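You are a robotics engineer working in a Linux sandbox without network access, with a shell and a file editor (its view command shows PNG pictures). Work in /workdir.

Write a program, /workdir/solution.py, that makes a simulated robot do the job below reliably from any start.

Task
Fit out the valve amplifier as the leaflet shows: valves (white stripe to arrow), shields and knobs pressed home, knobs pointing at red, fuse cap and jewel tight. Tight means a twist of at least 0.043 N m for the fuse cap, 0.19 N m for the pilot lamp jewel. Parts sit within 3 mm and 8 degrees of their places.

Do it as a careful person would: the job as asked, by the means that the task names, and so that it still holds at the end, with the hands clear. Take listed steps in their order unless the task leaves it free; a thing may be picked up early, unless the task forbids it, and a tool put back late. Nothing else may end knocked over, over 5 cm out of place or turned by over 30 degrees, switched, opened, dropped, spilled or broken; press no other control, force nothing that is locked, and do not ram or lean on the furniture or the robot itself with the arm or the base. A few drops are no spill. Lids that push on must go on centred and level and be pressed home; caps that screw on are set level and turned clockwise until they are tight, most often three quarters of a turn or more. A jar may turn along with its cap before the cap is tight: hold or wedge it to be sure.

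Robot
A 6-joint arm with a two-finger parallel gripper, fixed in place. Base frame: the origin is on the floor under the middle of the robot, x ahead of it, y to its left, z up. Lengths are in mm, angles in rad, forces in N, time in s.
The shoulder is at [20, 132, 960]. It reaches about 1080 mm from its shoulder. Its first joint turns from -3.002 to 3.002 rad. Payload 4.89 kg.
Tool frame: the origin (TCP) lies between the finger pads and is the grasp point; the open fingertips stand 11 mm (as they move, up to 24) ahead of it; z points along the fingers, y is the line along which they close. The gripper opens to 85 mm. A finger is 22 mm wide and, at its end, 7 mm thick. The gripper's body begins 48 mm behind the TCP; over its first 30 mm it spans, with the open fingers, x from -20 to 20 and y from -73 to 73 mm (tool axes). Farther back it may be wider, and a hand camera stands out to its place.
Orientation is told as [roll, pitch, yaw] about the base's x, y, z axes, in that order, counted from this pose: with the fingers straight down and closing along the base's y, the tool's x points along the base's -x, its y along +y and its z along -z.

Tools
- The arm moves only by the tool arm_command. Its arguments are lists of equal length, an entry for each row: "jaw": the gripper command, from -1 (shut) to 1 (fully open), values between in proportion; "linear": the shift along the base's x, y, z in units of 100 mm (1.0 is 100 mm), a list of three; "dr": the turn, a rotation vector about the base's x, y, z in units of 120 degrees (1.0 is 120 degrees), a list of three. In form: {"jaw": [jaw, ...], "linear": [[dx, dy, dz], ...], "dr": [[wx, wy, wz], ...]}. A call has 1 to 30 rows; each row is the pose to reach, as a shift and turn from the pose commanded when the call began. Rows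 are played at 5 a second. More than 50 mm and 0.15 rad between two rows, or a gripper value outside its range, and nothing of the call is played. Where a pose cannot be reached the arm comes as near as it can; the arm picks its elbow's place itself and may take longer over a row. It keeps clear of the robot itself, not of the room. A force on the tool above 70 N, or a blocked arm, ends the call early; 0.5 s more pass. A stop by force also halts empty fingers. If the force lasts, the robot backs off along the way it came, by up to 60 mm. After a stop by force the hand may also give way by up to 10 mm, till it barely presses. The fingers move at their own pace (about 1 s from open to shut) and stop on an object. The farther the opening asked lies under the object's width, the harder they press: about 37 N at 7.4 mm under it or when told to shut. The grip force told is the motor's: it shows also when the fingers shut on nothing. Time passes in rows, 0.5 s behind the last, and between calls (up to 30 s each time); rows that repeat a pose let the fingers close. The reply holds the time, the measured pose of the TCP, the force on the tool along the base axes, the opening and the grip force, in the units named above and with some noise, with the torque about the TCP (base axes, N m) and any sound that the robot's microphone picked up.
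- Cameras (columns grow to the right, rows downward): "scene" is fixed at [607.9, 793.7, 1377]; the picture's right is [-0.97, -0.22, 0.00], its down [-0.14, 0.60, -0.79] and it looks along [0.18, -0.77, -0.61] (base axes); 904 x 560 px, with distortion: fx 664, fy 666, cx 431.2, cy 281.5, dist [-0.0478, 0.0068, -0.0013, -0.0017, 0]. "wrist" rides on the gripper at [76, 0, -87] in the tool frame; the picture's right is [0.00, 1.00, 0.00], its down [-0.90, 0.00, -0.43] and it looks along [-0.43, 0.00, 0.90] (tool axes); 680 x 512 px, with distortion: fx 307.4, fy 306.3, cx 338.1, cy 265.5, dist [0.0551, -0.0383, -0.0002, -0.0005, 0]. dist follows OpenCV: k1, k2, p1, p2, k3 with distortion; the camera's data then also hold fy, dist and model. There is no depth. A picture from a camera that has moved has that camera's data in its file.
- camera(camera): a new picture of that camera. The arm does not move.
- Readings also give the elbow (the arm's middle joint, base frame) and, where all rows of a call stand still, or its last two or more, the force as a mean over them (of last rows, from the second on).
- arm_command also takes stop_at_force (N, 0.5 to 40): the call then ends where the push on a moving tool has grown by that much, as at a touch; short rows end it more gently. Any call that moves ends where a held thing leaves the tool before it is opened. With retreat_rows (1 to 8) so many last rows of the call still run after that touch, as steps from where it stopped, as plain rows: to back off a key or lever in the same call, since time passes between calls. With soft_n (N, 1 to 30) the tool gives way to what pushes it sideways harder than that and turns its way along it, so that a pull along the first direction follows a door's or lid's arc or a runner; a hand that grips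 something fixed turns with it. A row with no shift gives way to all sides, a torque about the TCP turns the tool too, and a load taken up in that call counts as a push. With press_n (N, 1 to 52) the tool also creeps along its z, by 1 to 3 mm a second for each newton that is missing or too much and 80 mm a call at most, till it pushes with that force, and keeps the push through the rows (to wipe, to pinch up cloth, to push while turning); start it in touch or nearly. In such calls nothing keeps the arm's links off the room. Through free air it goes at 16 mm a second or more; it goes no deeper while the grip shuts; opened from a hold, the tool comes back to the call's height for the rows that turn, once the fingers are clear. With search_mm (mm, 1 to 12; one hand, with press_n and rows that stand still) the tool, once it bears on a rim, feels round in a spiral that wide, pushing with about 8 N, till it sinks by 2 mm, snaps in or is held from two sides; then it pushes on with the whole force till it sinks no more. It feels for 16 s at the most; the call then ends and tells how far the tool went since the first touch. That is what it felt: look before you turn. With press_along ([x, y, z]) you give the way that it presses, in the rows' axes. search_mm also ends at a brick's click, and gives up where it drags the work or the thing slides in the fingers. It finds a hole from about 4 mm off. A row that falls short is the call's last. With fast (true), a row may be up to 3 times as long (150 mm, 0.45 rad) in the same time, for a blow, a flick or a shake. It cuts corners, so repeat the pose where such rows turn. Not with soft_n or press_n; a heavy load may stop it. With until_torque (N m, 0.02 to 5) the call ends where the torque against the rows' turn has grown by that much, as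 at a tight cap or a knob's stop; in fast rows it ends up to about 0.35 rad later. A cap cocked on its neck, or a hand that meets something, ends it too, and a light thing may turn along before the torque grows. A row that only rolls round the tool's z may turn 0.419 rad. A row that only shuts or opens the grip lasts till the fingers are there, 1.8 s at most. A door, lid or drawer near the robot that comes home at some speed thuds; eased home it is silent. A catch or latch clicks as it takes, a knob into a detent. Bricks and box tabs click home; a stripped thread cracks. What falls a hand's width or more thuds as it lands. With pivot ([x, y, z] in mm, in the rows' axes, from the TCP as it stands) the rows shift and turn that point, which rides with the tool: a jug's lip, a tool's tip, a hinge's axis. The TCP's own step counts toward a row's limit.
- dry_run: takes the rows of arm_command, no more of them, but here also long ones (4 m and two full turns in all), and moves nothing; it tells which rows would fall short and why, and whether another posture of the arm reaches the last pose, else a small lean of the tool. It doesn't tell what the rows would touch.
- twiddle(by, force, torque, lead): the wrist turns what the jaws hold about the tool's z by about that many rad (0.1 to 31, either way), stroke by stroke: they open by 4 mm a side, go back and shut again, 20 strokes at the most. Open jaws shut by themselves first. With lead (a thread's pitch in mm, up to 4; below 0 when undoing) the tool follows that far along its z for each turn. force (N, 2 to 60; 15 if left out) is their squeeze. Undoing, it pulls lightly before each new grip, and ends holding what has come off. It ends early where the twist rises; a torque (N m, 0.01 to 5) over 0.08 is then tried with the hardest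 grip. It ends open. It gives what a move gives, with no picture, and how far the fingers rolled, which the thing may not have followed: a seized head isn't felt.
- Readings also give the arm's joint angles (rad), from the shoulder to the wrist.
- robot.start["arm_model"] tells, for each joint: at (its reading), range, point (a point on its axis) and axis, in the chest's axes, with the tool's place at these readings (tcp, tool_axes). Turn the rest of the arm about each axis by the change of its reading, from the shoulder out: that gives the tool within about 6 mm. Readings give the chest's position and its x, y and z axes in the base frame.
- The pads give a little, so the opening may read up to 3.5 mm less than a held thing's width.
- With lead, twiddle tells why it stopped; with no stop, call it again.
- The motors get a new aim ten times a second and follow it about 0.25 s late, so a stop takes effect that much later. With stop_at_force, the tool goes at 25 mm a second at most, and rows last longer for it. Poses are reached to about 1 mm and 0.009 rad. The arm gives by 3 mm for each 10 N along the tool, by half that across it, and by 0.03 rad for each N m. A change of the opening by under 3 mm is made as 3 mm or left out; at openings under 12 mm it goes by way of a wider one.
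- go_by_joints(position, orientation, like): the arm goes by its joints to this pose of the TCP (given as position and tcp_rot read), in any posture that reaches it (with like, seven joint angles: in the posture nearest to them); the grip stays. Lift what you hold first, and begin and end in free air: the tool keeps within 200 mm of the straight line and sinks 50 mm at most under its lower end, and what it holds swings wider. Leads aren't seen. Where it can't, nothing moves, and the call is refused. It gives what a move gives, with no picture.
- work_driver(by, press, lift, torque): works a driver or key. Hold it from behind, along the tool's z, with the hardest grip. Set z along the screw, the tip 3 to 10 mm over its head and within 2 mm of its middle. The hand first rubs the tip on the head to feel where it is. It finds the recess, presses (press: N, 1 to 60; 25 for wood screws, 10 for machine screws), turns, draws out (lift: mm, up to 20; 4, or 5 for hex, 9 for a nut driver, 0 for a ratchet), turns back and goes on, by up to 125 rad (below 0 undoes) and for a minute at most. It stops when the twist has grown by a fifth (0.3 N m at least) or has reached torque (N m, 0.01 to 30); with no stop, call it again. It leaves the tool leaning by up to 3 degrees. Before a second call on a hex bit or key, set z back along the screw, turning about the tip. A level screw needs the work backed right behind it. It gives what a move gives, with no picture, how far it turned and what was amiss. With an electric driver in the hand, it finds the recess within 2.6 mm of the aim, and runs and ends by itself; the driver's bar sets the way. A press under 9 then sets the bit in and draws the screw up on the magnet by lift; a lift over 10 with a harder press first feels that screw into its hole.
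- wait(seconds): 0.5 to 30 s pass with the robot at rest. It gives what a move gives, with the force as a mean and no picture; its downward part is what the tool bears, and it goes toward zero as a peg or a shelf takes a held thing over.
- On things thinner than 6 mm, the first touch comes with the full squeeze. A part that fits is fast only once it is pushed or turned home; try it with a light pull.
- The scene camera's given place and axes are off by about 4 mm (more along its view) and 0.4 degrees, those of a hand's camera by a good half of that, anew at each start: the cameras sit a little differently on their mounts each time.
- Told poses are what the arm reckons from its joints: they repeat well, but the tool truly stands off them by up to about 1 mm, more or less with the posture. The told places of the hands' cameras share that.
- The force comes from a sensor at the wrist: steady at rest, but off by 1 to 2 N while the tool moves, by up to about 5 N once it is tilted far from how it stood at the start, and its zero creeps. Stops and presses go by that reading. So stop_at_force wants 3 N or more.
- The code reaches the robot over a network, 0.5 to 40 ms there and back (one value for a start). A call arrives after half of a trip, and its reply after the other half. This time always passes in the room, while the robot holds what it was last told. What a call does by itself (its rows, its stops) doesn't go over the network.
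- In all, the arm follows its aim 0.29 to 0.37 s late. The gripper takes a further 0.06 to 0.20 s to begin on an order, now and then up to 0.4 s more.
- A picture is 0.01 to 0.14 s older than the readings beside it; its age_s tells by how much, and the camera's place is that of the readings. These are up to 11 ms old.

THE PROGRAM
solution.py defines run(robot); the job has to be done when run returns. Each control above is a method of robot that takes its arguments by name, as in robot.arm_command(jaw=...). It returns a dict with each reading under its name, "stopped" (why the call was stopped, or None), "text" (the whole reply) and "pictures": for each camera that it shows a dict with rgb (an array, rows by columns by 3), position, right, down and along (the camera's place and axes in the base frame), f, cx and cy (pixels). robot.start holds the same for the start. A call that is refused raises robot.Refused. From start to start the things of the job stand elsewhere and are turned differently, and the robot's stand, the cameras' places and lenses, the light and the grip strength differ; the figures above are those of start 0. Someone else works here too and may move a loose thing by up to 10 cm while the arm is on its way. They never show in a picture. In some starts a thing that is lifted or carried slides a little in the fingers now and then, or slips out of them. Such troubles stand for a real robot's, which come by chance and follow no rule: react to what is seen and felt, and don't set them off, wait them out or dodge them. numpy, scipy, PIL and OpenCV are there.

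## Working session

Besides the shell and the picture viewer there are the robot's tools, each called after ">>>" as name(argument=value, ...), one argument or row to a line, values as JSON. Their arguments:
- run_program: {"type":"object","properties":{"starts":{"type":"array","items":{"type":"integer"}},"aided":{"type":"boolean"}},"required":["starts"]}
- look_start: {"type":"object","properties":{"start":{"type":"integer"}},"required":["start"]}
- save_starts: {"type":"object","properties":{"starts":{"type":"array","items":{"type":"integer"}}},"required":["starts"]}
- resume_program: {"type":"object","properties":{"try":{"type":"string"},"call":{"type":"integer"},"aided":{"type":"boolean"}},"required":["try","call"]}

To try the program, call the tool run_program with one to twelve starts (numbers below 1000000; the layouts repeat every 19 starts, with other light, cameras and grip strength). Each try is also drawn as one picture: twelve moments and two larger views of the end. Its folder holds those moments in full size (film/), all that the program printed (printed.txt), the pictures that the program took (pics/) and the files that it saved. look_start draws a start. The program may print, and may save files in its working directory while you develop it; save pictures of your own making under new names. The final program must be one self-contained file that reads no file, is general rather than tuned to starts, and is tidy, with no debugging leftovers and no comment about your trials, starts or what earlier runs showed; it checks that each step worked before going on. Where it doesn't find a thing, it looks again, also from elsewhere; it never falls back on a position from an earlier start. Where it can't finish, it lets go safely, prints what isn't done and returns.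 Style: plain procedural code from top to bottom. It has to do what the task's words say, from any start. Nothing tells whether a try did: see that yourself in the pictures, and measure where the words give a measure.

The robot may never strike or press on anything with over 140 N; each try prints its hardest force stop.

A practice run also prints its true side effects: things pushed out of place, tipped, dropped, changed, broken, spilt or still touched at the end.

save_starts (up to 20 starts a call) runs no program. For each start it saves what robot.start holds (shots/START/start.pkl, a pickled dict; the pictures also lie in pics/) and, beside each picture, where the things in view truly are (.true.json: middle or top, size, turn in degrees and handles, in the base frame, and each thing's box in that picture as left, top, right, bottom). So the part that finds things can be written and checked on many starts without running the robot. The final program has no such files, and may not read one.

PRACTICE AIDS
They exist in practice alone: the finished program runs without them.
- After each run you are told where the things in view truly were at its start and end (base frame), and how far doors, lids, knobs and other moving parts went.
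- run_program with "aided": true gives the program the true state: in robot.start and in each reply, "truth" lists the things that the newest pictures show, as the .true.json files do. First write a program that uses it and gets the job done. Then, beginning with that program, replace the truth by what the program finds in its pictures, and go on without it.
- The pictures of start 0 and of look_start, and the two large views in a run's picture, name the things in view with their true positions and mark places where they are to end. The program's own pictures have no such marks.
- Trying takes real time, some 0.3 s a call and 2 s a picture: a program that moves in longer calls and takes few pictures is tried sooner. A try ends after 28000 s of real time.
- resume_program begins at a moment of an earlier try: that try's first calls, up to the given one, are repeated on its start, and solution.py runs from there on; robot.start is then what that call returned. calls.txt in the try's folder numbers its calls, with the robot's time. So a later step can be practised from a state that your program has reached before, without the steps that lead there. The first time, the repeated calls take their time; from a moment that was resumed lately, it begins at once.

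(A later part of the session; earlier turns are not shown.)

```bash
cd /workdir && ls && ls runs | tail -30 && wc -l src/*.py && cat src/g_looking.py
```

```text
dev
log.txt
pics
runs
shots
solution.py
src
start0
v
026_start82
026_start89
026_start91
027_start57
027_start76
027_start78
027_start80
027_start82
027_start89
027_start91
027_start92
028_start110
028_start111
028_start112
028_start113
028_start114
028_start115
028_start116
028_start117
028_start118
029_start119
029_start120
029_start121
029_start122
029_start123
029_start124
029_start125
029_start126
029_start127
029_start128
  141 src/a_head.py
  194 src/b_room.py
   98 src/c_motion.py
  148 src/d_pictures.py
  259 src/e_looks.py
  254 src/f_finding.py
  185 src/g_looking.py
  341 src/s_skills.py
   93 src/t_chassis.py
   28 src/u_run.py
 1741 total
# ---------------------------------------------------------------- looking round

# Where the hand stops to look: x, y and z in the bench frame, its roll and its outward lean.
BENCH_STOPS = ((-260, 260, 260, 0, 0), (-340, 0, 200, 0, 0.3), (-260, -260, 260, 0, 0),
               (-90, -260, 260, 0, 0), (-90, 0, 260, 0, 0), (-90, 260, 260, 0, 0))
DECK_STOPS = ((-40, 60, 200, -2, 0), (-40, 40, 180, -1, 0), (-60, 0, 180, 0, 0), (-40, -40, 180, 1, 0), (-40, -60, 200, 2, 0))
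WATCH_STOPS = ((10, 50, 235, -2, 0), (-15, 100, 245, 0, 0), (-15, -100, 245, 0, 0), (10, -50, 235, 2, 0))
# A shield's top and a fuse cap's foot are a ring round a dark hole: a radius in each, and their least contrast.
RINGED = {"shield": (7, 14.5, 2), "fuse cap": (2, 6, 1.3)}


def look_from(job, stops, offset=(0, 0, 0)):
    views = []
    for *place, roll, lean in stops:
        tool = off_wall(job, job.bench @ shift(*np.add(place, offset)) @ turn(0, 0, roll) @ turn(0, -lean, 0) @ FINGERS_DOWN)
        out = outward(tool[:3, 3])
        travel(job, within_reach(shift(*out * min(850 - out @ (tool[:3, 3] - FIRST_JOINT), 0)) @ tool), 85)
        views.append(take_picture(job))
    return views


def watch_deck(job):
    """Views of the whole deck, always from the same places over it."""
    views = look_from(job, WATCH_STOPS, placed(inverse(job.bench), job.chassis[:3, 3]) * (1, 1, 0))
    for view in views:
        view.deck = view.matrix @ job.chassis[:, [0, 1, 3]]
    return views


def find_chassis(job):
    """Finds the chassis, first with the fixed camera, else from high over the bench. Gives the views from all stops."""
    for bearing in (None, 0, 0.6, -0.6):
        if bearing is not None:
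            travel(job, turn(0, 0, bearing) @ shift(600, 0, 1100) @ FINGERS_DOWN, 85)
        for camera in ("scene",) if bearing is None else ("wrist", "scene"):
            pose = spot_chassis(take_picture(job, camera))
            if pose is not None:
                job.chassis = pose
                job.bench, (job.mat, job.scenery) = bench_frame(job), np.zeros((2, *BENCH_SHEET.shape[:2]), bool)
                views = look_from(job, BENCH_STOPS)
                if locate_chassis(job, views, (28, 8)) >= 6:
                    find_wall(job, views)
                    views += look_from(job, DECK_STOPS)
                    return views if locate_chassis(job, views, (8, 3, 3), True) >= 12 else None
    return None


def survey(job):
    """Finds everything on the bench afresh, and again from elsewhere if some is missing. Tells whether the chassis is there."""
    for _ in range(2):
        views = None
        if job.bench is not None:
            job.surveys += 1
            views = look_from(job, BENCH_STOPS, (30 * np.cos(2.4 * job.surveys), 60 * np.sin(2.4 * job.surveys), 0))
            views += look_from(job, DECK_STOPS[1:4])
            if locate_chassis(job, views, (16, 3)) < 6:
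                views = None
        views = views or find_chassis(job)
        if not views:
            return False
        job.blocks, job.loose, job.in_doubt = [], [], False
        views = views[:len(BENCH_STOPS)]
        map_mat(job, views)
        find_things(job, views)
        map_clutter(job, views)
        if all_found(job):
            break
        job.upset |= {kind for kind in KINDS if missing(job, kind)}
    for part in job.loose:
        if part.kind in VALVES and stands(part.pose):
            part.pose = part.pose @ turn(0, 0, stripe_angle(job, part, part.pose, views, 180) or 0)
    return True


def look_at(job, point, bearing, offset):
    """A picture of a point from that far short of right above it, looking along the bearing as nearly as there is room."""
    points, sight = obstacles(job), shift(*point) @ turn(0, 0, bearing)
    tools = [within_reach(off_wall(job, sight @ turn(0, 0, off) @ shift(CAMERA_OUT - offset, 0, height) @ FINGERS_DOWN))
             for height in (90, 110, 130, 155, 180) for off in (0, 0.25, -0.25) + (0.9, -0.9, 1.6, -1.6) * (height > 130)]
    roomiest = max(tools, key=lambda tool: clearance(points, tool, 75))
    handy = (tool for tool in tools if pose_cost(points, tool, 75, 0) < 5 and clearance(points, tool, 75) > 15)
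    travel(job, next(handy, roomiest), 75)
    return take_picture(job)


def sighted(job, part, views):
    """The part's pose as the views show it, or None if the last of them doesn't show the part where it was."""
    things = known_things(job, part)
    pose = match(cut_outs(views, things, part.kind, part.pose, 12), part.kind, part.pose, part.floor, 1.5, 0.08)
    _, body, rim = agreement(cut_outs(views[-1:], things, part.kind, pose, 12), part.kind, pose)
    if body * rim < 0.2 or length(pose[:3, 3] - part.pose[:3, 3]) > (9 if stands(pose) else 18):
        job.in_doubt = True
        if part.handled:
            job.upset.add(part.kind)
        return None
    return pose


def still_there(job, part):
    """Whether a new picture shows the part where it was. Of a fuse in its block, the block is the easier to see."""
    if part.floor == DECK or not stands(part.pose) and missed_at(job, middle_of(part)):
        return True
    if part.kind == "fuse" and BENCH < part.floor < BLOCK_TOP:
        part = next(block for block in job.blocks if block.kind == "fuse block")
    return sighted(job, part, [take_picture(job)]) is not None


def end_for_end(part):
    """The part's pose, were it the other way round."""
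    middle = shift(0, 0, KINDS[part.kind].outline[-1][0] / 2)
    return part.pose @ middle @ turn(0, np.pi, 0) @ inverse(middle)


def shows_top(part):
    """Whether the last view, from above a hollow part that stands on end, shows its top."""
    view, end = part.views[-1], shift(*part.pose[:2, 3], part.floor + KINDS[part.kind].outline[-1][0])
    *radii, contrast = RINGED[part.kind]
    (inner, outer), _ = sampled(view, view.rgb[..., 1], placed(end, [ring(radius, 0, 24) for radius in radii]))
    return (np.median(outer - contrast * inner) > 0) == (part.kind == "shield")


def by_its_ribs(cap):
    """The fuse cap's pose by the last view, from above: lying along its ribs if they show, else standing."""
    view, spot = cap.views[-1], shift(*placed(cap.pose, (0, 0, 8))[:2], cap.floor + 17)
    shade, _ = sampled(view, np.log(view.rgb[..., 1] + 10), placed(spot, sheet(5, 5, 0.5)))
    along_y, along_x = np.gradient(shade)
    ribs = np.mean((along_x + 1j * along_y) ** 2)
    stance = turn(0, 0, np.angle(-ribs) / 2) @ turn(0, LYING_TILT[cap.kind] * (abs(ribs) > 0.002), 0)
    as_thought = abs(stance[:3, 2] @ cap.pose[:3, 2]) > 0.99
    return cap.pose if as_thought else resting(cap.kind, spot @ stance @ shift(0, 0, -8), cap.floor)


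def look_closely(job, part):
    """Refines a part's pose from right above it, and from both ends if it has fallen. Tells whether it is still there."""
    middle = middle_of(part)
    fallen = not part.handled and (not stands(part.pose) or part.kind in job.upset & set(SMALL) and part.floor == BENCH)
    ends = (0, np.pi) if fallen and part.kind not in VALVES else ()
    part.views = part.views + [look_at(job, middle, heading(part.pose[:, 2]) + end, 40 + 3 * span(part)) for end in ends]
    part.views.append(look_at(job, middle, heading(outward(middle)), 0))
    if fallen:
        part.pose = best_stance(job, part)
    if part.kind in job.upset & {"fuse cap"}:
        part.pose = by_its_ribs(part)
    pose = sighted(job, part, part.views)
    if pose is None:
        job.misses.append(middle)
        return False
    part.pose = pose
    if part.kind in job.upset & set(RINGED) and abs(pose[2, 2]) > 0.999 and stands(pose) != shows_top(part):
        part.pose = end_for_end(part)
    return True


def stripe_angle(job, part, pose, views, within):
    """How far, within so many degrees, the stripe stands round from where the pose has it. None if it doesn't show."""
    signs, _ = stripe_signs(views, known_things(job, part), pose)
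    signs[np.abs(STRIPE_ANGLES) > np.radians(within)] = 0
    if signs.max() < 0.2:
        return None
    peak = STRIPE_ANGLES[np.argmax(signs)]
    offsets = wrapped(STRIPE_ANGLES - peak)
    return peak + np.average(offsets, weights=np.maximum(signs - signs.max() / 3, 0) * (np.abs(offsets) < 0.25))


def find_stripe(job, part):
    """Looks at a standing valve from the sides where its stripe most likely is, till the stripe is seen face on."""
    views, untried = list(part.views), np.ones(len(STRIPE_ANGLES))
    for _ in range(9):
        signs, weights = stripe_signs(views, known_things(job, part), part.pose)
        unseen = ndimage.gaussian_filter1d(np.exp(-3 * weights), 12, mode="wrap")
        side = STRIPE_ANGLES[np.argmax(untried * (np.clip(signs, 0.12, 0.4) + 0.1 * unseen + signs / 100))]
        untried *= np.minimum(np.abs(wrapped(STRIPE_ANGLES - side)) / 0.7, 1)
        pose = part.pose @ turn(0, 0, side)
        views.append(look_at(job, placed(pose, (0, 0, 30)), heading(pose[:, 1]), 106))
        seen = sighted(job, part, views[-1:])
        if seen is None:
            return False
        across = unit(np.cross(UP, (pose - views[-1].pose)[:3, 3]))
        angle = stripe_angle(job, part, shift(*across * (across @ (seen - pose)[:3, 3])) @ pose, views[-1:], 32)
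        if angle is not None:
            part.pose = pose @ turn(0, 0, angle)
            return True
    return False
```

```bash
cd /workdir && cat src/s_skills.py
```

```text
# ---------------------------------------------------------------- taking and letting go

def holds(job, part):
    """Whether the fingers have stopped at the part's width."""
    leeway = 4.5 if stands(part.pose) and part.floor < DECK else 17
    return job.reply["opening"] > 1.8 and abs(job.reply["opening"] - span(part)) < leeway


def take(job, part, grasp):
    """Looks at the part once more from just above, and picks it up."""
    shape = KINDS[part.kind]
    above = max(shape.outline[-1][0] - shape.low + 10, 45)
    if travel(job, backed_off(part.pose @ grasp, above), span(part) + OPEN_BY) and still_there(job, part):
        tool = part.pose @ grasp
        move(job, within_reach(backed_off(tool, above - 5)))
        play(job, [within_reach(pose) for pose in line(job.aim, tool, 10)] + [tool], stop_at_force=8)
        if length(difference(job.aim, tool)[:3]) < 3:
            set_fingers(job, 0)
            if holds(job, part):
                part.grasp, job.held, job.dropped = grasp, part, None
                job.loose = [other for other in job.loose if other is not part]
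                move(job, raised(job.aim, 22), step=8)
                return holds(job, part)
            set_fingers(job, span(part) + OPEN_BY)
        move(job, within_reach(backed_off(job.aim, above)))
        job.upset.add(part.kind)
    job.misses.append(middle_of(part))
    job.in_doubt = True
    return False


def let_go(job):
    """Opens the fingers a little and draws them up off the part."""
    part, job.held = job.held, None
    shape = KINDS[part.kind]
    set_fingers(job, max(shape.width, job.reply["opening"]) + 9)
    clear = backed_off(job.aim, shape.outline[-1][0] - shape.low + 8)
    play(job, [within_reach(pose) for pose in line(job.aim, clear, 15)])


def height_over(job, goal):
    """How far the foot of the part in the hand is above its goal."""
    return (measured(job) @ inverse(job.held.grasp))[2, 3] - goal[2, 3]


def press(job, force, rows, **options):
    """Bears down with that force. Unless it searches, the hand also gives way to what pushes it sideways."""
    eased = job.aim if options else shift(*0.18 * felt(job)[:2], 0) @ job.aim
    play(job, [eased] * rows, press_n=force, press_along=[0, 0, -1], **options)


def feel_into(job, goal, entry, search=4):
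    """Lowers the part in the hand onto its goal till it bears, and feels for the hole if it stands too high."""
    tool = goal @ job.held.grasp
    above = raised(tool, job.aim[2, 3] - tool[2, 3] - 2)
    move(job, within_reach(above))
    play(job, [within_reach(pose) for pose in line(above, tool, 4)] + [raised(tool, -1)] * 2, stop_at_force=5)
    if height_over(job, goal) > entry:
        for rows, options in ((8, {}), (5, {}), (6, {"search_mm": search}), (5, {})):
            if height_over(job, goal) > entry and holds(job, job.held):
                press(job, 10 if options else 7, rows, **options)
        press(job, 1, 4)
    return height_over(job, goal) <= entry and holds(job, job.held)


def carry(job, goal):
    """Brings the part in the hand over its goal. Tells whether it arrives there."""
    part = job.held
    return travel(job, raised(goal @ part.grasp, KINDS[part.kind].rise + 12)) and holds(job, part)


def resting_places(job, part, lying=False):
    """Where a part can be put: standing valves and the fuse in a free hole of their block, all else on free mat."""
    if part.kind == "fuse" and not lying:
        spots = [block.pose[:3, 3] for block in job.blocks if block.kind == "fuse block"]
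    elif part.kind in VALVES and not lying:
        spots = [hole for hole in block_holes(job)
                 if all(other is part or length(other.pose[:3, 3] - hole) > 20 for other in job.loose)]
    else:
        grid = placed(job.bench, BENCH_SHEET[::8, ::8]).reshape(-1, 3)
        room = cKDTree(obstacles(job, part)[:, :2]).query(grid[:, :2])[0] - 30 * lying
        x, y, _ = np.abs(placed(inverse(job.chassis), grid)).T - 30 * lying
        free = (mat_margin(job, grid) > 35 + 30 * lying) & (room > 30) & ((x > 230) | (y > 145))
        free &= ~in_the_way(job, grid, 50 + 30 * lying)
        stretch = np.abs(length((grid - FIRST_JOINT)[:, :2]) - 650)
        awkward = stretch + length(grid - job.chassis[:3, 3]) / 2 - 4 * np.minimum(room, 80)
        spots = grid[free][np.argsort(awkward[free])[:12:4]]
    if lying:
        middle = corners_of(part.kind).mean(0)
        stance = turn(0, 0, heading(job.bench[:, 0])) @ turn(0, -LYING_TILT[part.kind], 0) @ shift(*-middle)
    else:
        stance = turn(0, 0, heading(job.chassis[:, 0]))
    return [resting(part.kind, shift(*spot) @ stance, spot[2]) for spot in spots]


def put_down(job, places):
    """Stands the part in the hand on the handiest of these places, and lets go of it."""
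    part, points = job.held, obstacles(job)
    shape = KINDS[part.kind]
    options = [min(((pose_cost(points, place @ turn(0, 0, spin) @ part.grasp, shape.width + 9, shape.rise)
                     + abs(wrapped(spin)) * (part.kind == "knob"), place @ turn(0, 0, spin)) for spin in GRASP_TURNS),
                   key=lambda option: option[0]) for place in places]
    for cost, goal in sorted(options, key=lambda option: option[0])[:2]:
        if holds(job, part) and cost < np.inf and carry(job, goal):
            if feel_into(job, goal, 7 if part.kind in VALVES else 4.5 if part.kind == "fuse" else 30, 6):
                let_go(job)
                floor = floor_under(job, goal[:3, 3])
                pose = resting(part.kind, goal, floor)
                job.loose.append(Record(kind=part.kind, pose=pose, floor=floor, views=[], handled=True))
                return
    if holds(job, part):
        move(job, raised(job.aim, BENCH - job.aim[2, 3]), step=5, stop_at_force=4)
    let_go(job)
    job.in_doubt, job.dropped = True, part.kind
    job.upset.add(part.kind)


def relocate(job, part, places):
    """Takes a part to one of the places. Tells whether there is a way to try it."""
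    if part.kind in SMALL and stands(places[0]) and 1.7 < tilt_of(part.pose) < 2.3:
        hold, beyond = shift(0, 0, KINDS[part.kind].hold), tilt_of(part.pose) - 1.7
        part.pose = nudged(part.pose @ hold, np.r_[0, 0, 0, -beyond * unit(swing(part.pose[:3, 2]))]) @ inverse(hold)
    if part.kind in SMALL and tilt_of(part.pose) - tilt_of(places[0]) > 1:
        places = [raised(place, 4) for place in places]
    anywhere = not stands(places[0]) and part.kind not in SMALL
    plans = [plan_grasp(job, part, places, False, slide) for slide in ((0, -12, 12, -24, -32) if anywhere else (0,))]
    if any(plans):
        take(job, part, min(filter(None, plans), key=lambda plan: plan.cost).grasp)
        if job.held:
            put_down(job, places)
    return any(plans)


def sweeps_for(job, part):
    """Ways to sweep a fallen part with the shut fingers to where it can be gripped, the best first."""
    points, (top, radius) = obstacles(job, part), np.max(KINDS[part.kind].outline, axis=0)
    axis = placed(part.pose, lattice(0, 0, np.linspace(-PINS * (part.kind in VALVES), top, 9)))
    along = turn(0, 0, heading(job.chassis[:, 0] if stands(part.pose) else part.pose[:, 2]))
    grips = [shift(*point) @ along @ turn(0, nod, 0) @ turn(0, 0, roll) @ FINGERS_DOWN @ shift(0, 0, -20)
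             for point in axis[2:7] for nod in (0, -0.4, 0.4) for roll in (0, np.pi)]
    walls, options = cKDTree(points[points[:, 2] > part.floor + 14][:, :2]), []
    for quarter, on_top in ((0, False), (2, False), (1, False), (3, False), (1, True), (3, True)):
        frame = shift(*axis[4]) @ along @ turn(0, 0, quarter * np.pi / 2)
        back = -2 if on_top else -radius - 12 if quarter % 2 else placed(inverse(frame), axis)[:, 0].min() - 12
        tip = frame @ shift(back, 0, radius - 4 if on_top else part.floor + radius - 2 - axis[4, 2])
        tools = [tip @ shift(-3 * abs(np.cos(roll)), -18 * lean, 0) @ turn(lean, nod, 0) @ turn(0, 0, roll)
                 @ FINGERS_DOWN @ shift(0, 0, -fingertip(0))
                 for lean in (0, -0.15, 0.15, -0.35, 0.35) for nod in (0, -0.3, 0.3, -0.6, 0.6) for roll in GRASP_TURNS[::9]]
        costs = np.array([pose_cost(points, tool, 0, 40) for tool in tools])
        for distance in (26,) if on_top else range(15, 181, 15):
            sweep = shift(*frame[:3, 0] * distance)
            moved = axis + sweep[:3, 3] / (2 if on_top else 1)
            room = np.minimum(walls.query(moved[1:-1, :2])[0] - radius, 30)
            off_mat = part.floor == BENCH and mat_margin(job, moved).min() < 10
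            if room.min() < -12 or off_mat or (floor_under(job, moved[2:7]) != part.floor).any():
                break
            costs = np.maximum(costs, [cost < np.inf and pose_cost(points, sweep @ tool, 0, 40)
                                       for cost, tool in zip(costs, tools)])
            grip = min([12] + [pose_cost(points, sweep @ grip, span(part) + OPEN_BY, 25) for grip in grips])
            options.append(Record(cost=costs.min() / 3 + grip - room.mean() / 5 + distance / 25, frees=grip < 12,
                                  tool=tools[np.argmin(costs)], by=sweep))
    return sorted((option for option in options if option.cost < np.inf), key=lambda option: option.cost)


def coax(job, sweeps):
    """Pushes or rolls a fallen part out of a tight spot, mostly by the best of these sweeps."""
    job.sweeps += 1
    sweep = sweeps[0 if job.sweeps % 3 else job.sweeps % len(sweeps)]
    if travel(job, within_reach(raised(sweep.tool, 40)), 0):
        if not move(job, sweep.tool, step=5, stop_at_force=4):
            move(job, raised(job.aim, -2.5))
        move(job, sweep.by @ job.aim, step=4, stop_at_force=10)
        move(job, within_reach(shift(*-3 * unit(sweep.by[:3, 3])) @ raised(job.aim, 40)), step=10)


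def move_away(job, part, spot=None):
    """Takes a part to a resting place, farther from the spot if one is given, and standing if that can be done."""
    for lying in (False,) if stands(part.pose) else (True,) if part.floor == DECK else (False, True):
        places = [place for place in resting_places(job, part, lying)
                  if spot is None or length(place[:3, 3] - spot) > length(part.pose[:3, 3] - spot) + 20]
        if places and relocate(job, part, places):
            return True
    return False


def set_aside(job, part):
    """Puts a part where it is easy to take. Failing that, sweeps it into the open or moves a neighbour out of the way."""
    spot = middle_of(part)
    if missed_at(job, spot) < 3 and move_away(job, part):
        return
    sweeps = [] if stands(part.pose) and part.kind not in SMALL else sweeps_for(job, part)
    if not any(sweep.frees for sweep in sweeps):
        for other in sorted(job.loose, key=lambda other: length(middle_of(other) - spot)):
            beside = other is not part and length(middle_of(other) - spot) < 130
            if beside and (not look_closely(job, other) or move_away(job, other, spot)):
                return
    if sweeps:
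        coax(job, sweeps)
    job.in_doubt, job.misses = True, []


def take_stock(job):
    """Looks over everything again. A dropped part is first sought on the deck, the less strictly the longer it stays lost."""
    strictness = 1
    for _ in range(12):
        part = job.dropped and fallen_on_deck(job, watch_deck(job), job.dropped, strictness)
        if part:
            set_aside(job, part)
        elif not survey(job):
            break
        elif job.dropped and missing(job, job.dropped) and strictness > 0.5:
            strictness *= 0.6
        else:
            return True
    return False


# ---------------------------------------------------------------- fitting

def press_home(job, goal):
    """Presses the part in the hand down till it snaps in, or at least resists a light pull."""
    shape = KINDS[job.held.kind]
    for extra in (0, 8):
        if "snap" not in job.heard and (not extra or height_over(job, goal) <= shape.entry):
            press(job, shape.push + extra, 14)
            press(job, 1, 6)
    if "snap" in job.heard or height_over(job, goal) > 4:
        return "snap" in job.heard
    move(job, raised(job.aim, 1.5))
    fast = felt(job)[2] < -2.5
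    press(job, shape.push, 14)
    press(job, 1, 6)
    return fast


def stroke_range(job, axis):
    """How far the hand may turn back and forth about an upright axis from where it is."""
    points, width, ends = obstacles(job, job.held), KINDS[job.held.kind].width + 9, []
    limit = max(pose_cost(points, job.aim, width, 0) + 1.5, 3)
    for sense in (1, -1):
        angle = 0.0
        while abs(angle) < 1.0:
            cost = pose_cost(points, axis @ turn(0, 0, angle + 0.1 * sense) @ inverse(axis) @ job.aim, width, 0)
            if cost == np.inf or cost > limit and abs(angle) > 0.25:
                break
            angle += 0.1 * sense
        ends.append(angle)
    return ends


def screw_tight(job):
    """Seats the part in the hand on its thread and turns it clockwise, stroke by stroke, till it is tight.

    A part that binds within the first turn is cocked, and is turned back to start anew.
    """
    press(job, 4, 6)
    press(job, 2, 4)
    kind, start = job.held.kind, job.aim
    axis, wide = shift(*(start @ inverse(job.held.grasp))[:3, 3]), KINDS[kind].width + 9
    back, forth = stroke_range(job, axis)
    arc = [axis @ turn(0, 0, angle) @ inverse(axis) @ start for angle in np.arange(back, forth - 0.01, -0.1)]
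    at, wound, ease, margin = int(round(back / 0.1)), 0.0, np.zeros(2), 0.1
    for _ in range(60):
        moved = shift(*ease, -np.clip(wound / (2 * np.pi), 0, 2))
        stroke = [moved @ pose for pose in arc]
        ease, binds = ease + 0.05 * felt(job)[:2], False
        if not play(job, stroke[at:], until_torque=TIGHT[kind] / 2 + 0.17) or twist(job, axis) > 0.07:
            binds = bears_twist(job, moved @ axis, max(TIGHT[kind] + margin, 0.14))
            margin = max(margin - 0.025 * (twist(job, axis) > 0.1), 0.02)
        wound, at, ease = wound - difference(stroke[at], job.aim)[5], 0, ease + 0.05 * felt(job)[:2]
        if binds and wound > 2 * np.pi:
            return True
        way = stroke[int(np.argmin([length(difference(pose, job.aim)[3:]) for pose in stroke]))::-1]
        wound = max(wound - binds * difference(job.aim, way[-1])[5], 0)
        play(job, [job.aim] + way + way[-1:] * 2, [0 if binds else wide] * (len(way) + 1) + [wide, 0])
        if wound > 28 or not holds(job, job.held):
            break
    return False


def twist(job, axis):
    """The torque with which the part in the hand resists being turned clockwise about an upright axis."""
    return felt(job)[5] - np.cross((axis - job.aim)[:3, 3] / 1000, felt(job)[:3])[2]


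def bears_twist(job, axis, enough):
    """Leans on the part in the hand a little further. Tells whether it resists with enough twist, and goes on resisting."""
    for _ in range(3):
        if twist(job, axis) < enough:
            move(job, axis @ turn(0, 0, -0.02 - TIGHT[job.held.kind] / 6) @ inverse(axis) @ job.aim)
    return twist(job, axis) >= enough and move(job, job.aim) and twist(job, axis) > 0.7 * enough


def fit(job, part, plan):
    """One attempt to fetch a part and fit it. A part that doesn't go in is put down again."""
    shape, seat = KINDS[part.kind], inverse(job.chassis) @ plan.goal
    done = take(job, part, plan.grasp) and carry(job, plan.goal)
    if done:
        locate_chassis(job, [take_picture(job)], (4,))
        goal, job.heard = job.chassis @ seat, ""
        done = feel_into(job, goal, shape.entry)
        if shape.push:
            done = holds(job, part) and height_over(job, goal) < shape.entry + 26 and press_home(job, goal)
        elif done and part.kind in TIGHT:
            done = screw_tight(job)
    if done:
        let_go(job)
    elif job.held:
        put_down(job, resting_places(job, part))
    return done


def plan_fit(job, part, place):
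    if not stands(part.pose):
        return None
    return plan_grasp(job, part, [job.chassis @ shift(*place)], part.kind in KEYED)


def carry_out(job, kind, place):
    """Fits a part of this kind at its place, looking round and trying again where that is needed."""
    job.clear_deck = watch_deck(job)
    for attempt in range(20):
        if (job.in_doubt or all(part.kind != kind for part in job.loose)) and not take_stock(job):
            break
        plans = [(plan_fit(job, part, place), part) for part in job.loose if part.kind == kind]
        if not plans:
            job.misses = []
            continue
        _, part = sorted(plans, key=lambda pair: pair[0].cost if pair[0] else np.inf)[attempt // 3 % len(plans)]
        ready = look_closely(job, part) and (kind not in VALVES or stands(part.pose) and find_stripe(job, part))
        if job.in_doubt:
            continue
        plan = plan_fit(job, part, place) if ready else None
        if plan is None:
            set_aside(job, part)
        elif fit(job, part, plan):
            job.fitted.append((kind, place))
            return True
    return False
```

```bash
cd /workdir && cat src/a_head.py src/c_motion.py src/d_pictures.py; grep -n "def stripe_signs" -B6 -A32 src/f_finding.py
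```

```text
"""Fits out the valve amplifier in the order of its leaflet.

Lengths are in mm, angles in rad, forces in N. Poses are 4 x 4 matrices in the robot's base frame.
A part's own frame stands at its foot with z along its axis; a valve's stripe lies towards -y and a
knob points towards +y. The chassis frame lies in the middle of the deck, with the controls at -y.
"""
from types import SimpleNamespace as Record

import cv2
import numpy as np
from scipy import ndimage
from scipy.optimize import least_squares
from scipy.spatial import cKDTree
from scipy.spatial.transform import Rotation

# ---------------------------------------------------------------- the things of the job

BENCH = 740.0
DECK = BENCH + 55
BLOCK_TOP = BENCH + 20
BLOCK_HOLES = (-120, -60, 0, 60, 120)
PINS = 13.5
VALVES = ("preamp valve", "power valve", "rectifier valve")
KEYED = VALVES + ("knob",)
SMALL = ("fuse", "fuse cap", "jewel", "knob")

# outline: (height, radius) from the foot up.  width: between the pads.  hold: height at which the tool's
# axis crosses the part's.  low: lowest height for the fingertips.  entry: height above home at which the part
# rests once it has found its hole.  rise: height above home at which it hangs free.  push: force that seats it.
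KINDS = {
    "preamp valve": Record(outline=[(0, 15.75), (18, 15.75), (18.1, 14), (46, 14), (52, 10), (54.5, 3)],
                           width=28, hold=35, low=20, entry=11.5, rise=27, push=27),
    "power valve": Record(outline=[(0, 15.75), (18, 15.75), (18.1, 14.75), (64, 14.75), (70, 10), (72.5, 3)],
                          width=29.5, hold=44, low=26, entry=11.5, rise=27, push=27),
    "rectifier valve": Record(outline=[(0, 15.75), (18, 15.75), (18.1, 14.75), (50, 19.5), (70, 14), (80, 13), (88, 4)],
                              width=38, hold=50, low=33, entry=11.5, rise=27, push=27),
    "shield": Record(outline=[(0, 20), (60, 20), (66, 17.5)], width=40, hold=46, low=28, entry=12, rise=64, push=25),
    "fuse": Record(outline=[(0, 3.15), (32, 3.15)], width=6.3, hold=20, low=21, entry=7, rise=25, push=0),
    "jewel": Record(outline=[(0, 9.75), (9, 9.75), (14, 7), (17, 2)], width=19.5, hold=6, low=1.5, entry=4, rise=16, push=0),
    "fuse cap": Record(outline=[(0, 9.5), (16, 9.5)], width=19, hold=10, low=2.5, entry=5, rise=18, push=0),
    "knob": Record(outline=[(0, 13), (16, 13)], width=14.4, hold=11, low=4.5, entry=8, rise=18, push=22),
}

# The leaflet's steps: what goes in, and where its foot ends in the chassis frame.
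STEPS = (
    ("preamp valve", (-145, 0, 4)), ("preamp valve", (-75, 0, 4)),
    ("shield", (-145, 0, 1)), ("shield", (-75, 0, 1)),
    ("power valve", (-5, 0, 4)), ("power valve", (60, 0, 4)),
    ("rectifier valve", (135, 0, 4)),
    ("fuse", (135, -60, -1)), ("fuse cap", (135, -60, 13)), ("jewel", (65, -60, 3)),
    ("knob", (-140, -60, 4)), ("knob", (-75, -60, 4)), ("knob", (-10, -60, 4)),
)
TIGHT = {"fuse cap": 0.043, "jewel": 0.19}

# ---------------------------------------------------------------- geometry

UP = np.array([0.0, 0.0, 1.0])
FINGERS_DOWN = np.diag([-1.0, 1.0, -1.0, 1.0])
FIRST_JOINT = np.array([60.0, 0.0, 960.0])
CAMERA_OUT = 76.0


def shift(x, y, z):
    pose = np.eye(4)
    pose[:3, 3] = x, y, z
    return pose


def turn(x, y, z):
    pose = np.eye(4)
    pose[:3, :3] = cv2.Rodrigues(np.array([x, y, z], float))[0]
    return pose


def raised(pose, by):
    return shift(0, 0, by) @ pose


def inverse(pose):
    return np.linalg.inv(pose)


def placed(pose, points):
    return np.asarray(points, float) @ pose[:3, :3].T + pose[:3, 3]


def nudged(pose, by):
    """The pose shifted by by[:3] and turned about its own origin by by[3:], both in base axes."""
    result = turn(*by[3:]) @ pose
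    result[:3, 3] = pose[:3, 3] + by[:3]
    return result


def difference(start, end):
    """The nudge that takes start to end."""
    return np.r_[end[:3, 3] - start[:3, 3], Rotation.from_matrix(end[:3, :3] @ start[:3, :3].T).as_rotvec()]


def length(vector):
    return np.linalg.norm(vector, axis=-1)


def unit(vector):
    return vector / np.maximum(length(vector), 1e-9)[..., None]


def wrapped(angle):
    return (angle + np.pi) % (2 * np.pi) - np.pi


def heading(vector):
    return np.arctan2(vector[1], vector[0])


def outward(point):
    """The level direction from the robot to a point."""
    return unit((point - FIRST_JOINT) * (1, 1, 0))


def swing(axis):
    """The shortest rotation vector that takes the vertical to this axis."""
    return unit(np.cross(UP, axis)) * np.arccos(np.clip(axis[2], -1, 1))


def tilt_of(pose):
    return np.arccos(np.clip(pose[2, 2], -1, 1))


def stands(pose):
    return pose[2, 2] > 0.999


def ring(radius, height, count):
    angles = np.arange(count) * 2 * np.pi / count
    return np.c_[radius * np.cos(angles), radius * np.sin(angles), np.full(count, float(height))]


def lattice(xs, ys, zs):
    return np.stack(np.meshgrid(xs, ys, zs, indexing="ij"), -1).reshape(-1, 3).astype(float)


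# ---------------------------------------------------------------- moving the arm

def measured(job):
    pose = shift(*job.reply["position"])
    pose[:3, :3] = Rotation.from_euler("xyz", job.reply["tcp_rot"]).as_matrix()
    return pose @ FINGERS_DOWN


def felt(job):
    """The force and the torque on the tool, counted from the last reading in free air."""
    return np.r_[job.reply["force"], job.reply["torque"]] - job.tare


def play(job, poses, widths=None, **options):
    """Plays the poses as rows. Tells whether all of them were played."""
    widths = [job.width] * len(poses) if widths is None else widths
    for first in range(0, len(poses), 21):
        rows = np.array([difference(job.aim, pose) for pose in poses[first:first + 21]])
        last = first + len(rows) - 1
        job.reply = job.robot.arm_command(
            jaw=[float(width) / 42.5 - 1 for width in widths[first:last + 1]], linear=(rows[:, :3] / 100).tolist(),
            dr=(rows[:, 3:] / np.radians(120)).tolist(), **options)
        job.heard += job.reply["text"]
        job.aim, job.width = poses[last], widths[last]
        error = difference(job.aim, measured(job))
        cut_short = job.reply["stopped"] or "out of reach" in job.reply["text"]
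        drifted = length(felt(job)[:3]) < 3 and (length(error[:3]) > 1 or length(error[3:]) > 0.01)
        if cut_short or drifted or "press_n" in options:
            job.aim = measured(job)
        if cut_short:
            return False
    return True


def line(start, end, step=40.0):
    """Evenly spaced poses from start (left out) to end."""
    whole = difference(start, end)
    count = int(max(length(whole[:3]) / step, length(whole[3:]) / 0.13)) + 1
    return [nudged(start, whole * k / count) for k in range(1, count + 1)]


def move(job, pose, step=40.0, **options):
    return play(job, line(job.aim, pose, step) + [pose], **options)


def set_fingers(job, width):
    play(job, [job.aim], [width])


def within_reach(tool):
    """The pose, leant outward and drawn in by as little as lets the arm reach it."""
    out = outward(tool[:3, 3])
    for _ in range(100):
        if arm_posture(tool).spare >= 3:
            break
        tool = nudged(tool, np.r_[-0.5 * out, 0.005 * np.cross(out, UP)])
    return tool


def off_wall(job, tool):
    """The pose, shifted by as much as keeps the wrist clear of the wall."""
    x, y, _ = placed(inverse(job.wall), arm_posture(tool).links).T
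    gap = np.min(y - np.interp(x, *WALL_PROFILE)) - 85
    return shift(*job.wall[:3, 1] * max(-1.2 * gap, 0)) @ tool


def crossing(start, end):
    """Poses from start to end that turn the way round which the last joint allows."""
    tilts = [swing(-pose[:3, 2]) for pose in (start, end)]
    first, last = (heading((turn(*-tilt) @ pose @ FINGERS_DOWN)[:, 0]) for tilt, pose in zip(tilts, (start, end)))
    step, lean, short = end[:3, 3] - start[:3, 3], tilts[1] - tilts[0], wrapped(last - first)
    ways = []
    for roll in (short, short - np.copysign(2 * np.pi, short)):
        count = int(max(length(step) / 40, (length(lean) + abs(roll)) / 0.125)) + 1
        ways.append([within_reach(shift(*(start[:3, 3] + s * step)) @ turn(*(tilts[0] + s * lean))
                                  @ turn(0, 0, first + s * roll) @ FINGERS_DOWN) for s in np.linspace(0, 1, count + 1)])
    return min(ways, key=lambda way: np.abs(np.diff([arm_posture(pose).roll for pose in way])).sum())


def travel(job, goal, width=None):
    """Goes up, across and down to a pose, no higher than it takes to keep well clear of everything."""
    points = obstacles(job, job.held)
    width = job.width if width is None else width
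    widest = span(job.held) if job.held else max(width, job.width)
    lowest = max(job.aim[2, 3], goal[2, 3])
    for height in np.arange(lowest, max(lowest, 1010) + 1, 15):
        way = crossing(raised(job.aim, height - job.aim[2, 3]), raised(goal, height - goal[2, 3]))
        if all(clearance(points, pose, widest, job.held) > 18 for a, b in zip(way, way[1:]) for pose in [a] + line(a, b, 22)):
            break
    lift = line(job.aim, way[0], 25)
    poses = lift + [pose for a, b in zip([way[0]] + way, way + [way[-1]]) for pose in line(a, b, 48)]
    poses = [within_reach(pose) for pose in poses + line(way[-1], goal, 25) + [goal]]
    arrived = play(job, poses, [job.width] * len(lift) + [width] * (len(poses) - len(lift)))
    if arrived and length(job.reply["force"]) < 9:
        job.tare = job.tare + felt(job)
    return arrived


# ---------------------------------------------------------------- pictures

def view_of(job, shot, camera):
    """A picture without its distortion, with the hand and the blank border marked as hidden."""
    lens = np.array([[shot["f"], 0, shot["cx"]], [0, shot.get("fy", shot["f"]), shot["cy"]], [0, 0, 1]])
    distortion = np.array(shot.get("dist", np.zeros(5)), float)
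    rgb = np.ascontiguousarray(shot["rgb"], np.uint8)
    view = Record(rgb=cv2.undistort(rgb, lens, distortion).astype(np.float32), lens=lens, told=np.eye(4), tints=None, change=None)
    view.told[:3] = np.transpose([shot["right"], shot["down"], shot["along"], shot["position"]])
    set_mount(view, job.mount if camera == "wrist" else np.zeros(6))
    hidden = np.uint8(cv2.undistort(np.full(rgb.shape[:2], 255, np.uint8), lens, distortion) < 250)
    if camera == "wrist":
        middles, halves, _ = hand_boxes(job.reply["opening"])
        for middle, half in zip(middles[:6], halves):
            for side in (1, -1):
                corners = (middle + half * lattice((-1, 1), (-1, 1), (-1, 1))) * (1, side, 1)
                paint(hidden, pixels(view, placed(measured(job), corners)), 1)
    view.hidden = cv2.dilate(hidden, np.ones((5, 5), np.uint8)) > 0
    return view


def take_picture(job, camera="wrist"):
    return view_of(job, job.robot.camera(camera=camera)["pictures"][camera], camera)


def set_mount(view, mount):
    """Places the camera: mount is how far it sits from its told pose, in its own axes."""
    view.pose = view.told @ shift(*mount[:3]) @ turn(*mount[3:])
    view.matrix = view.lens @ inverse(view.pose)[:3]


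def pixels(view, points):
    seen = points @ view.matrix[:, :3].T + view.matrix[:, 3]
    return seen[..., :2] / np.maximum(seen[..., 2:], 10)


def paint(image, corners, value):
    cv2.fillConvexPoly(image, cv2.convexHull(np.int32(np.clip(corners, -8000, 8000) * 16)), value, shift=4)


def sampled(view, image, points):
    """The image's values at a grid of points in the room, and whether each is in sight."""
    spots = np.float32(np.clip(pixels(view, points), -9, 9999))
    ahead = (points - view.pose[:3, 3]) @ view.pose[:3, 2] > 10
    in_sight = cv2.remap(np.uint8(~view.hidden), spots, None, cv2.INTER_NEAREST) > 0
    return cv2.remap(image, spots, None, cv2.INTER_LINEAR), in_sight & ahead


def sheet(half_x, half_y, step):
    """A level grid of points round the origin, x along its rows."""
    xs, ys = np.meshgrid(np.arange(-half_x, half_x + step / 2, step), np.arange(-half_y, half_y + step / 2, step))
    return np.dstack([xs, ys, np.zeros_like(xs)])


# ---------------------------------------------------------------- finding the chassis

SOCKETS = [place[0] for kind, place in STEPS if kind in VALVES]
SHAFTS = [place[0] for kind, place in STEPS if kind == "knob"]
# Patches of the deck that are easy to match: middle and half size.
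LANDMARKS = ([((x, 0, 4), (10.5, 10.5)) for x in SOCKETS] + [((x, -29, 0), (10, 10)) for x in SOCKETS]
             + [((x + side, -58, 0), (7, 16)) for x in SHAFTS for side in (-19, 19)])


def deck_shade(points):
    """How bright the deck is in red light at these points of the chassis frame."""
    x, y = points[..., 0], points[..., 1]
    shade = np.where((np.abs(x) < 180) & (np.abs(y) < 95), 0.6, 0.25)
    shade[(np.abs(x) < 176) & (np.abs(y + 63.5) < 27.5)] = 0.15
    shade[((np.abs(x - 115) < 43) | (np.abs(x + 20) < 34)) & (np.abs(y - 68) < 22)] = 0.15
    for socket in SOCKETS:
        spot = x - socket + 1j * y
        pin = 8.75 * np.exp(1j * (np.floor(np.angle(spot) * 4 / np.pi) + 0.5) * np.pi / 4)
        shade[np.abs(spot) < 14.3] = 0.85
        shade[(np.abs(spot) < 4) | (np.abs(spot - pin) < 1.4) | (np.abs(spot + 4.3j) < 1.3)] = 0.15
        shade[(y > -33.4) & (y < -21.4 - 2 * np.abs(x - socket))] = 0.15
    for shaft in SHAFTS:
        spot = y + 60 + 1j * (x - shaft)
        tick = spot * np.exp(-1j * np.clip(np.round(np.angle(spot) * 6 / np.pi), -4, 4) * np.pi / 6)
        shade[(np.abs(tick.real - 18.75) < 2.25) & (np.abs(tick.imag) < 0.6)] = 0.85
    return np.float32(shade)


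def spot_chassis(view):
    """The pose on the mat at which the chassis best matches a picture, or None."""
    step = 5.0
    grid = sheet(700, 1000, step) + (600, 0, DECK)
    red, in_sight = sampled(view, cv2.GaussianBlur(view.rgb[..., 0], (0, 0), 1), grid)
    mat = sampled(view, likeness(tints(view), MAT), grid)[0] * in_sight
    bare, bench, best = np.argwhere(cv2.blur(mat, (5, 5)) > 0.8), np.zeros(mat.shape, np.uint8), (0.2, None)
    if not len(bare):
        return None
    paint(bench, bare[:, ::-1], 1)
    for yaw in np.radians(np.arange(0, 360, 3)):
        local = placed(turn(0, 0, -yaw), sheet(210, 210, step))
        deck = (np.abs(local[..., :2]) < (180, 95)).all(-1)
        shade = cv2.GaussianBlur(deck_shade(local), (0, 0), 0.7)
        pattern = deck * (shade - shade[deck].mean()) / shade[deck].std()
        alike, level, power, covered = (
            cv2.filter2D(np.float32(image), -1, np.float32(weights / deck.sum()))
            for image, weights in ((red, pattern), (red, deck), (red ** 2, deck), (bench * (in_sight - mat), deck)))
        _, score, _, (column, row) = cv2.minMaxLoc(alike / np.sqrt(np.abs(power - level ** 2) + 50) * covered ** 2)
        if score > best[0]:
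            best = (score, shift(*grid[row, column]) @ turn(0, 0, yaw))
    return best[1]


def sight_landmarks(view, chassis, reach):
    """The landmarks found within reach mm of where they should be, each as its chassis point and its pixel."""
    found, step = [], 0.5
    for middle, (half_x, half_y) in LANDMARKS:
        patch, in_sight = sampled(view, view.rgb, placed(chassis, sheet(half_x + reach, half_y + reach, step) + middle))
        if in_sight.mean() < 0.5:
            continue
        blur = length(placed(chassis, middle) - view.pose[:3, 3]) / view.lens[0, 0] * 0.7
        fine = cv2.GaussianBlur(deck_shade(sheet(half_x, half_y, step / 3) + middle), (0, 0), 3 * blur / step)
        scores = cv2.matchTemplate(patch[..., 0].copy(), fine[::3, ::3].copy(), cv2.TM_CCOEFF_NORMED)
        _, score, _, peak = cv2.minMaxLoc(cv2.resize(scores, None, fx=5, fy=5, interpolation=cv2.INTER_LANCZOS4))
        offset = (np.array(peak) - 2) / 5 * step - reach
        if score > (0.93 if middle[1] == -29 else 0.75) and np.abs(offset).max() < reach - step:
            found.append((middle, pixels(view, placed(chassis, np.r_[offset, 0] + middle))))
    return found


def locate_chassis(job, views, reaches, calibrate=False):
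    """Refines the chassis pose, and if asked the wrist camera's mount, from the landmarks. Tells how many agree."""
    agreeing = 0
    for reach in reaches:
        sightings = [(view, sight_landmarks(view, job.chassis, reach)) for view in views]
        sightings = [(view, *map(np.array, zip(*found))) for view, found in sightings if found]
        if not sightings:
            return 0
        leeway = np.r_[reach / 3, reach / 3, reach / 1000, np.repeat((2.5, 0.005), 3) * calibrate]

        def errors(guess):
            change = guess * leeway
            chassis = job.chassis @ shift(*change[:2], 0) @ turn(0, 0, change[2])
            for view in views:
                set_mount(view, job.mount + change[3:])
            misses = [pixels(view, placed(chassis, points)) - spots for view, points, spots in sightings]
            return np.r_[np.vstack(misses).ravel(), guess]

        best = least_squares(errors, np.zeros(9), loss="soft_l1" if reach > 6 else "cauchy").x
        agreeing = int((length(errors(best)[:-9].reshape(-1, 2)) < 2.5).sum())
        change = best * leeway
        job.chassis, job.mount = job.chassis @ shift(*change[:2], 0) @ turn(0, 0, change[2]), job.mount + change[3:]
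    return agreeing


232-    return max(found, key=lambda part: part.evidence, default=None)
233-
234-
235-STRIPE_ANGLES = wrapped(np.radians(np.arange(0, 360, 2)))
236-
237-
238:def stripe_signs(views, things, pose):
239-    """For every second degree round a valve's base, how clearly the stripe shows there, and how well it is seen."""
240-    points = placed(pose @ turn(0, 0, -np.pi / 2), [ring(15.9, height, 180) for height in np.linspace(2, 16, 12)])
241-    normals = unit(points[0] - points[0].mean(0))
242-    signs, weights = np.zeros(180), np.zeros(180)
243-    for view in views:
244-        light, in_sight = sampled(view, np.log(view.rgb[..., 1:].mean(-1) + 10), points)
245-        covered, _ = sampled(view, np.uint8(backdrop(view, things, placed(pose, (0, 0, 9)))[1]), points)
246-        ridge = np.minimum(light - np.roll(light, 6, 1), light - np.roll(light, -6, 1)).reshape(4, 3, 180).mean(1)
247-        sight = view.pose[:3, 3] - points[6]
248-        square_on = np.einsum("ij,ij->i", normals, unit(sight - np.outer(sight @ pose[:3, 2], pose[:3, 2])))
249-        size = np.einsum("ij,ij->i", normals, sight) / length(sight) ** 3 * view.lens[0, 0] ** 2
250-        weight = size * (square_on > 0.6) * (in_sight & (covered == 0)).all(0)
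251-        signs, weights = signs + weight * (ridge.min(0) + ridge.mean(0)) / 2, weights + weight
252-    return signs / (weights + 0.1), weights
253-
254-
```

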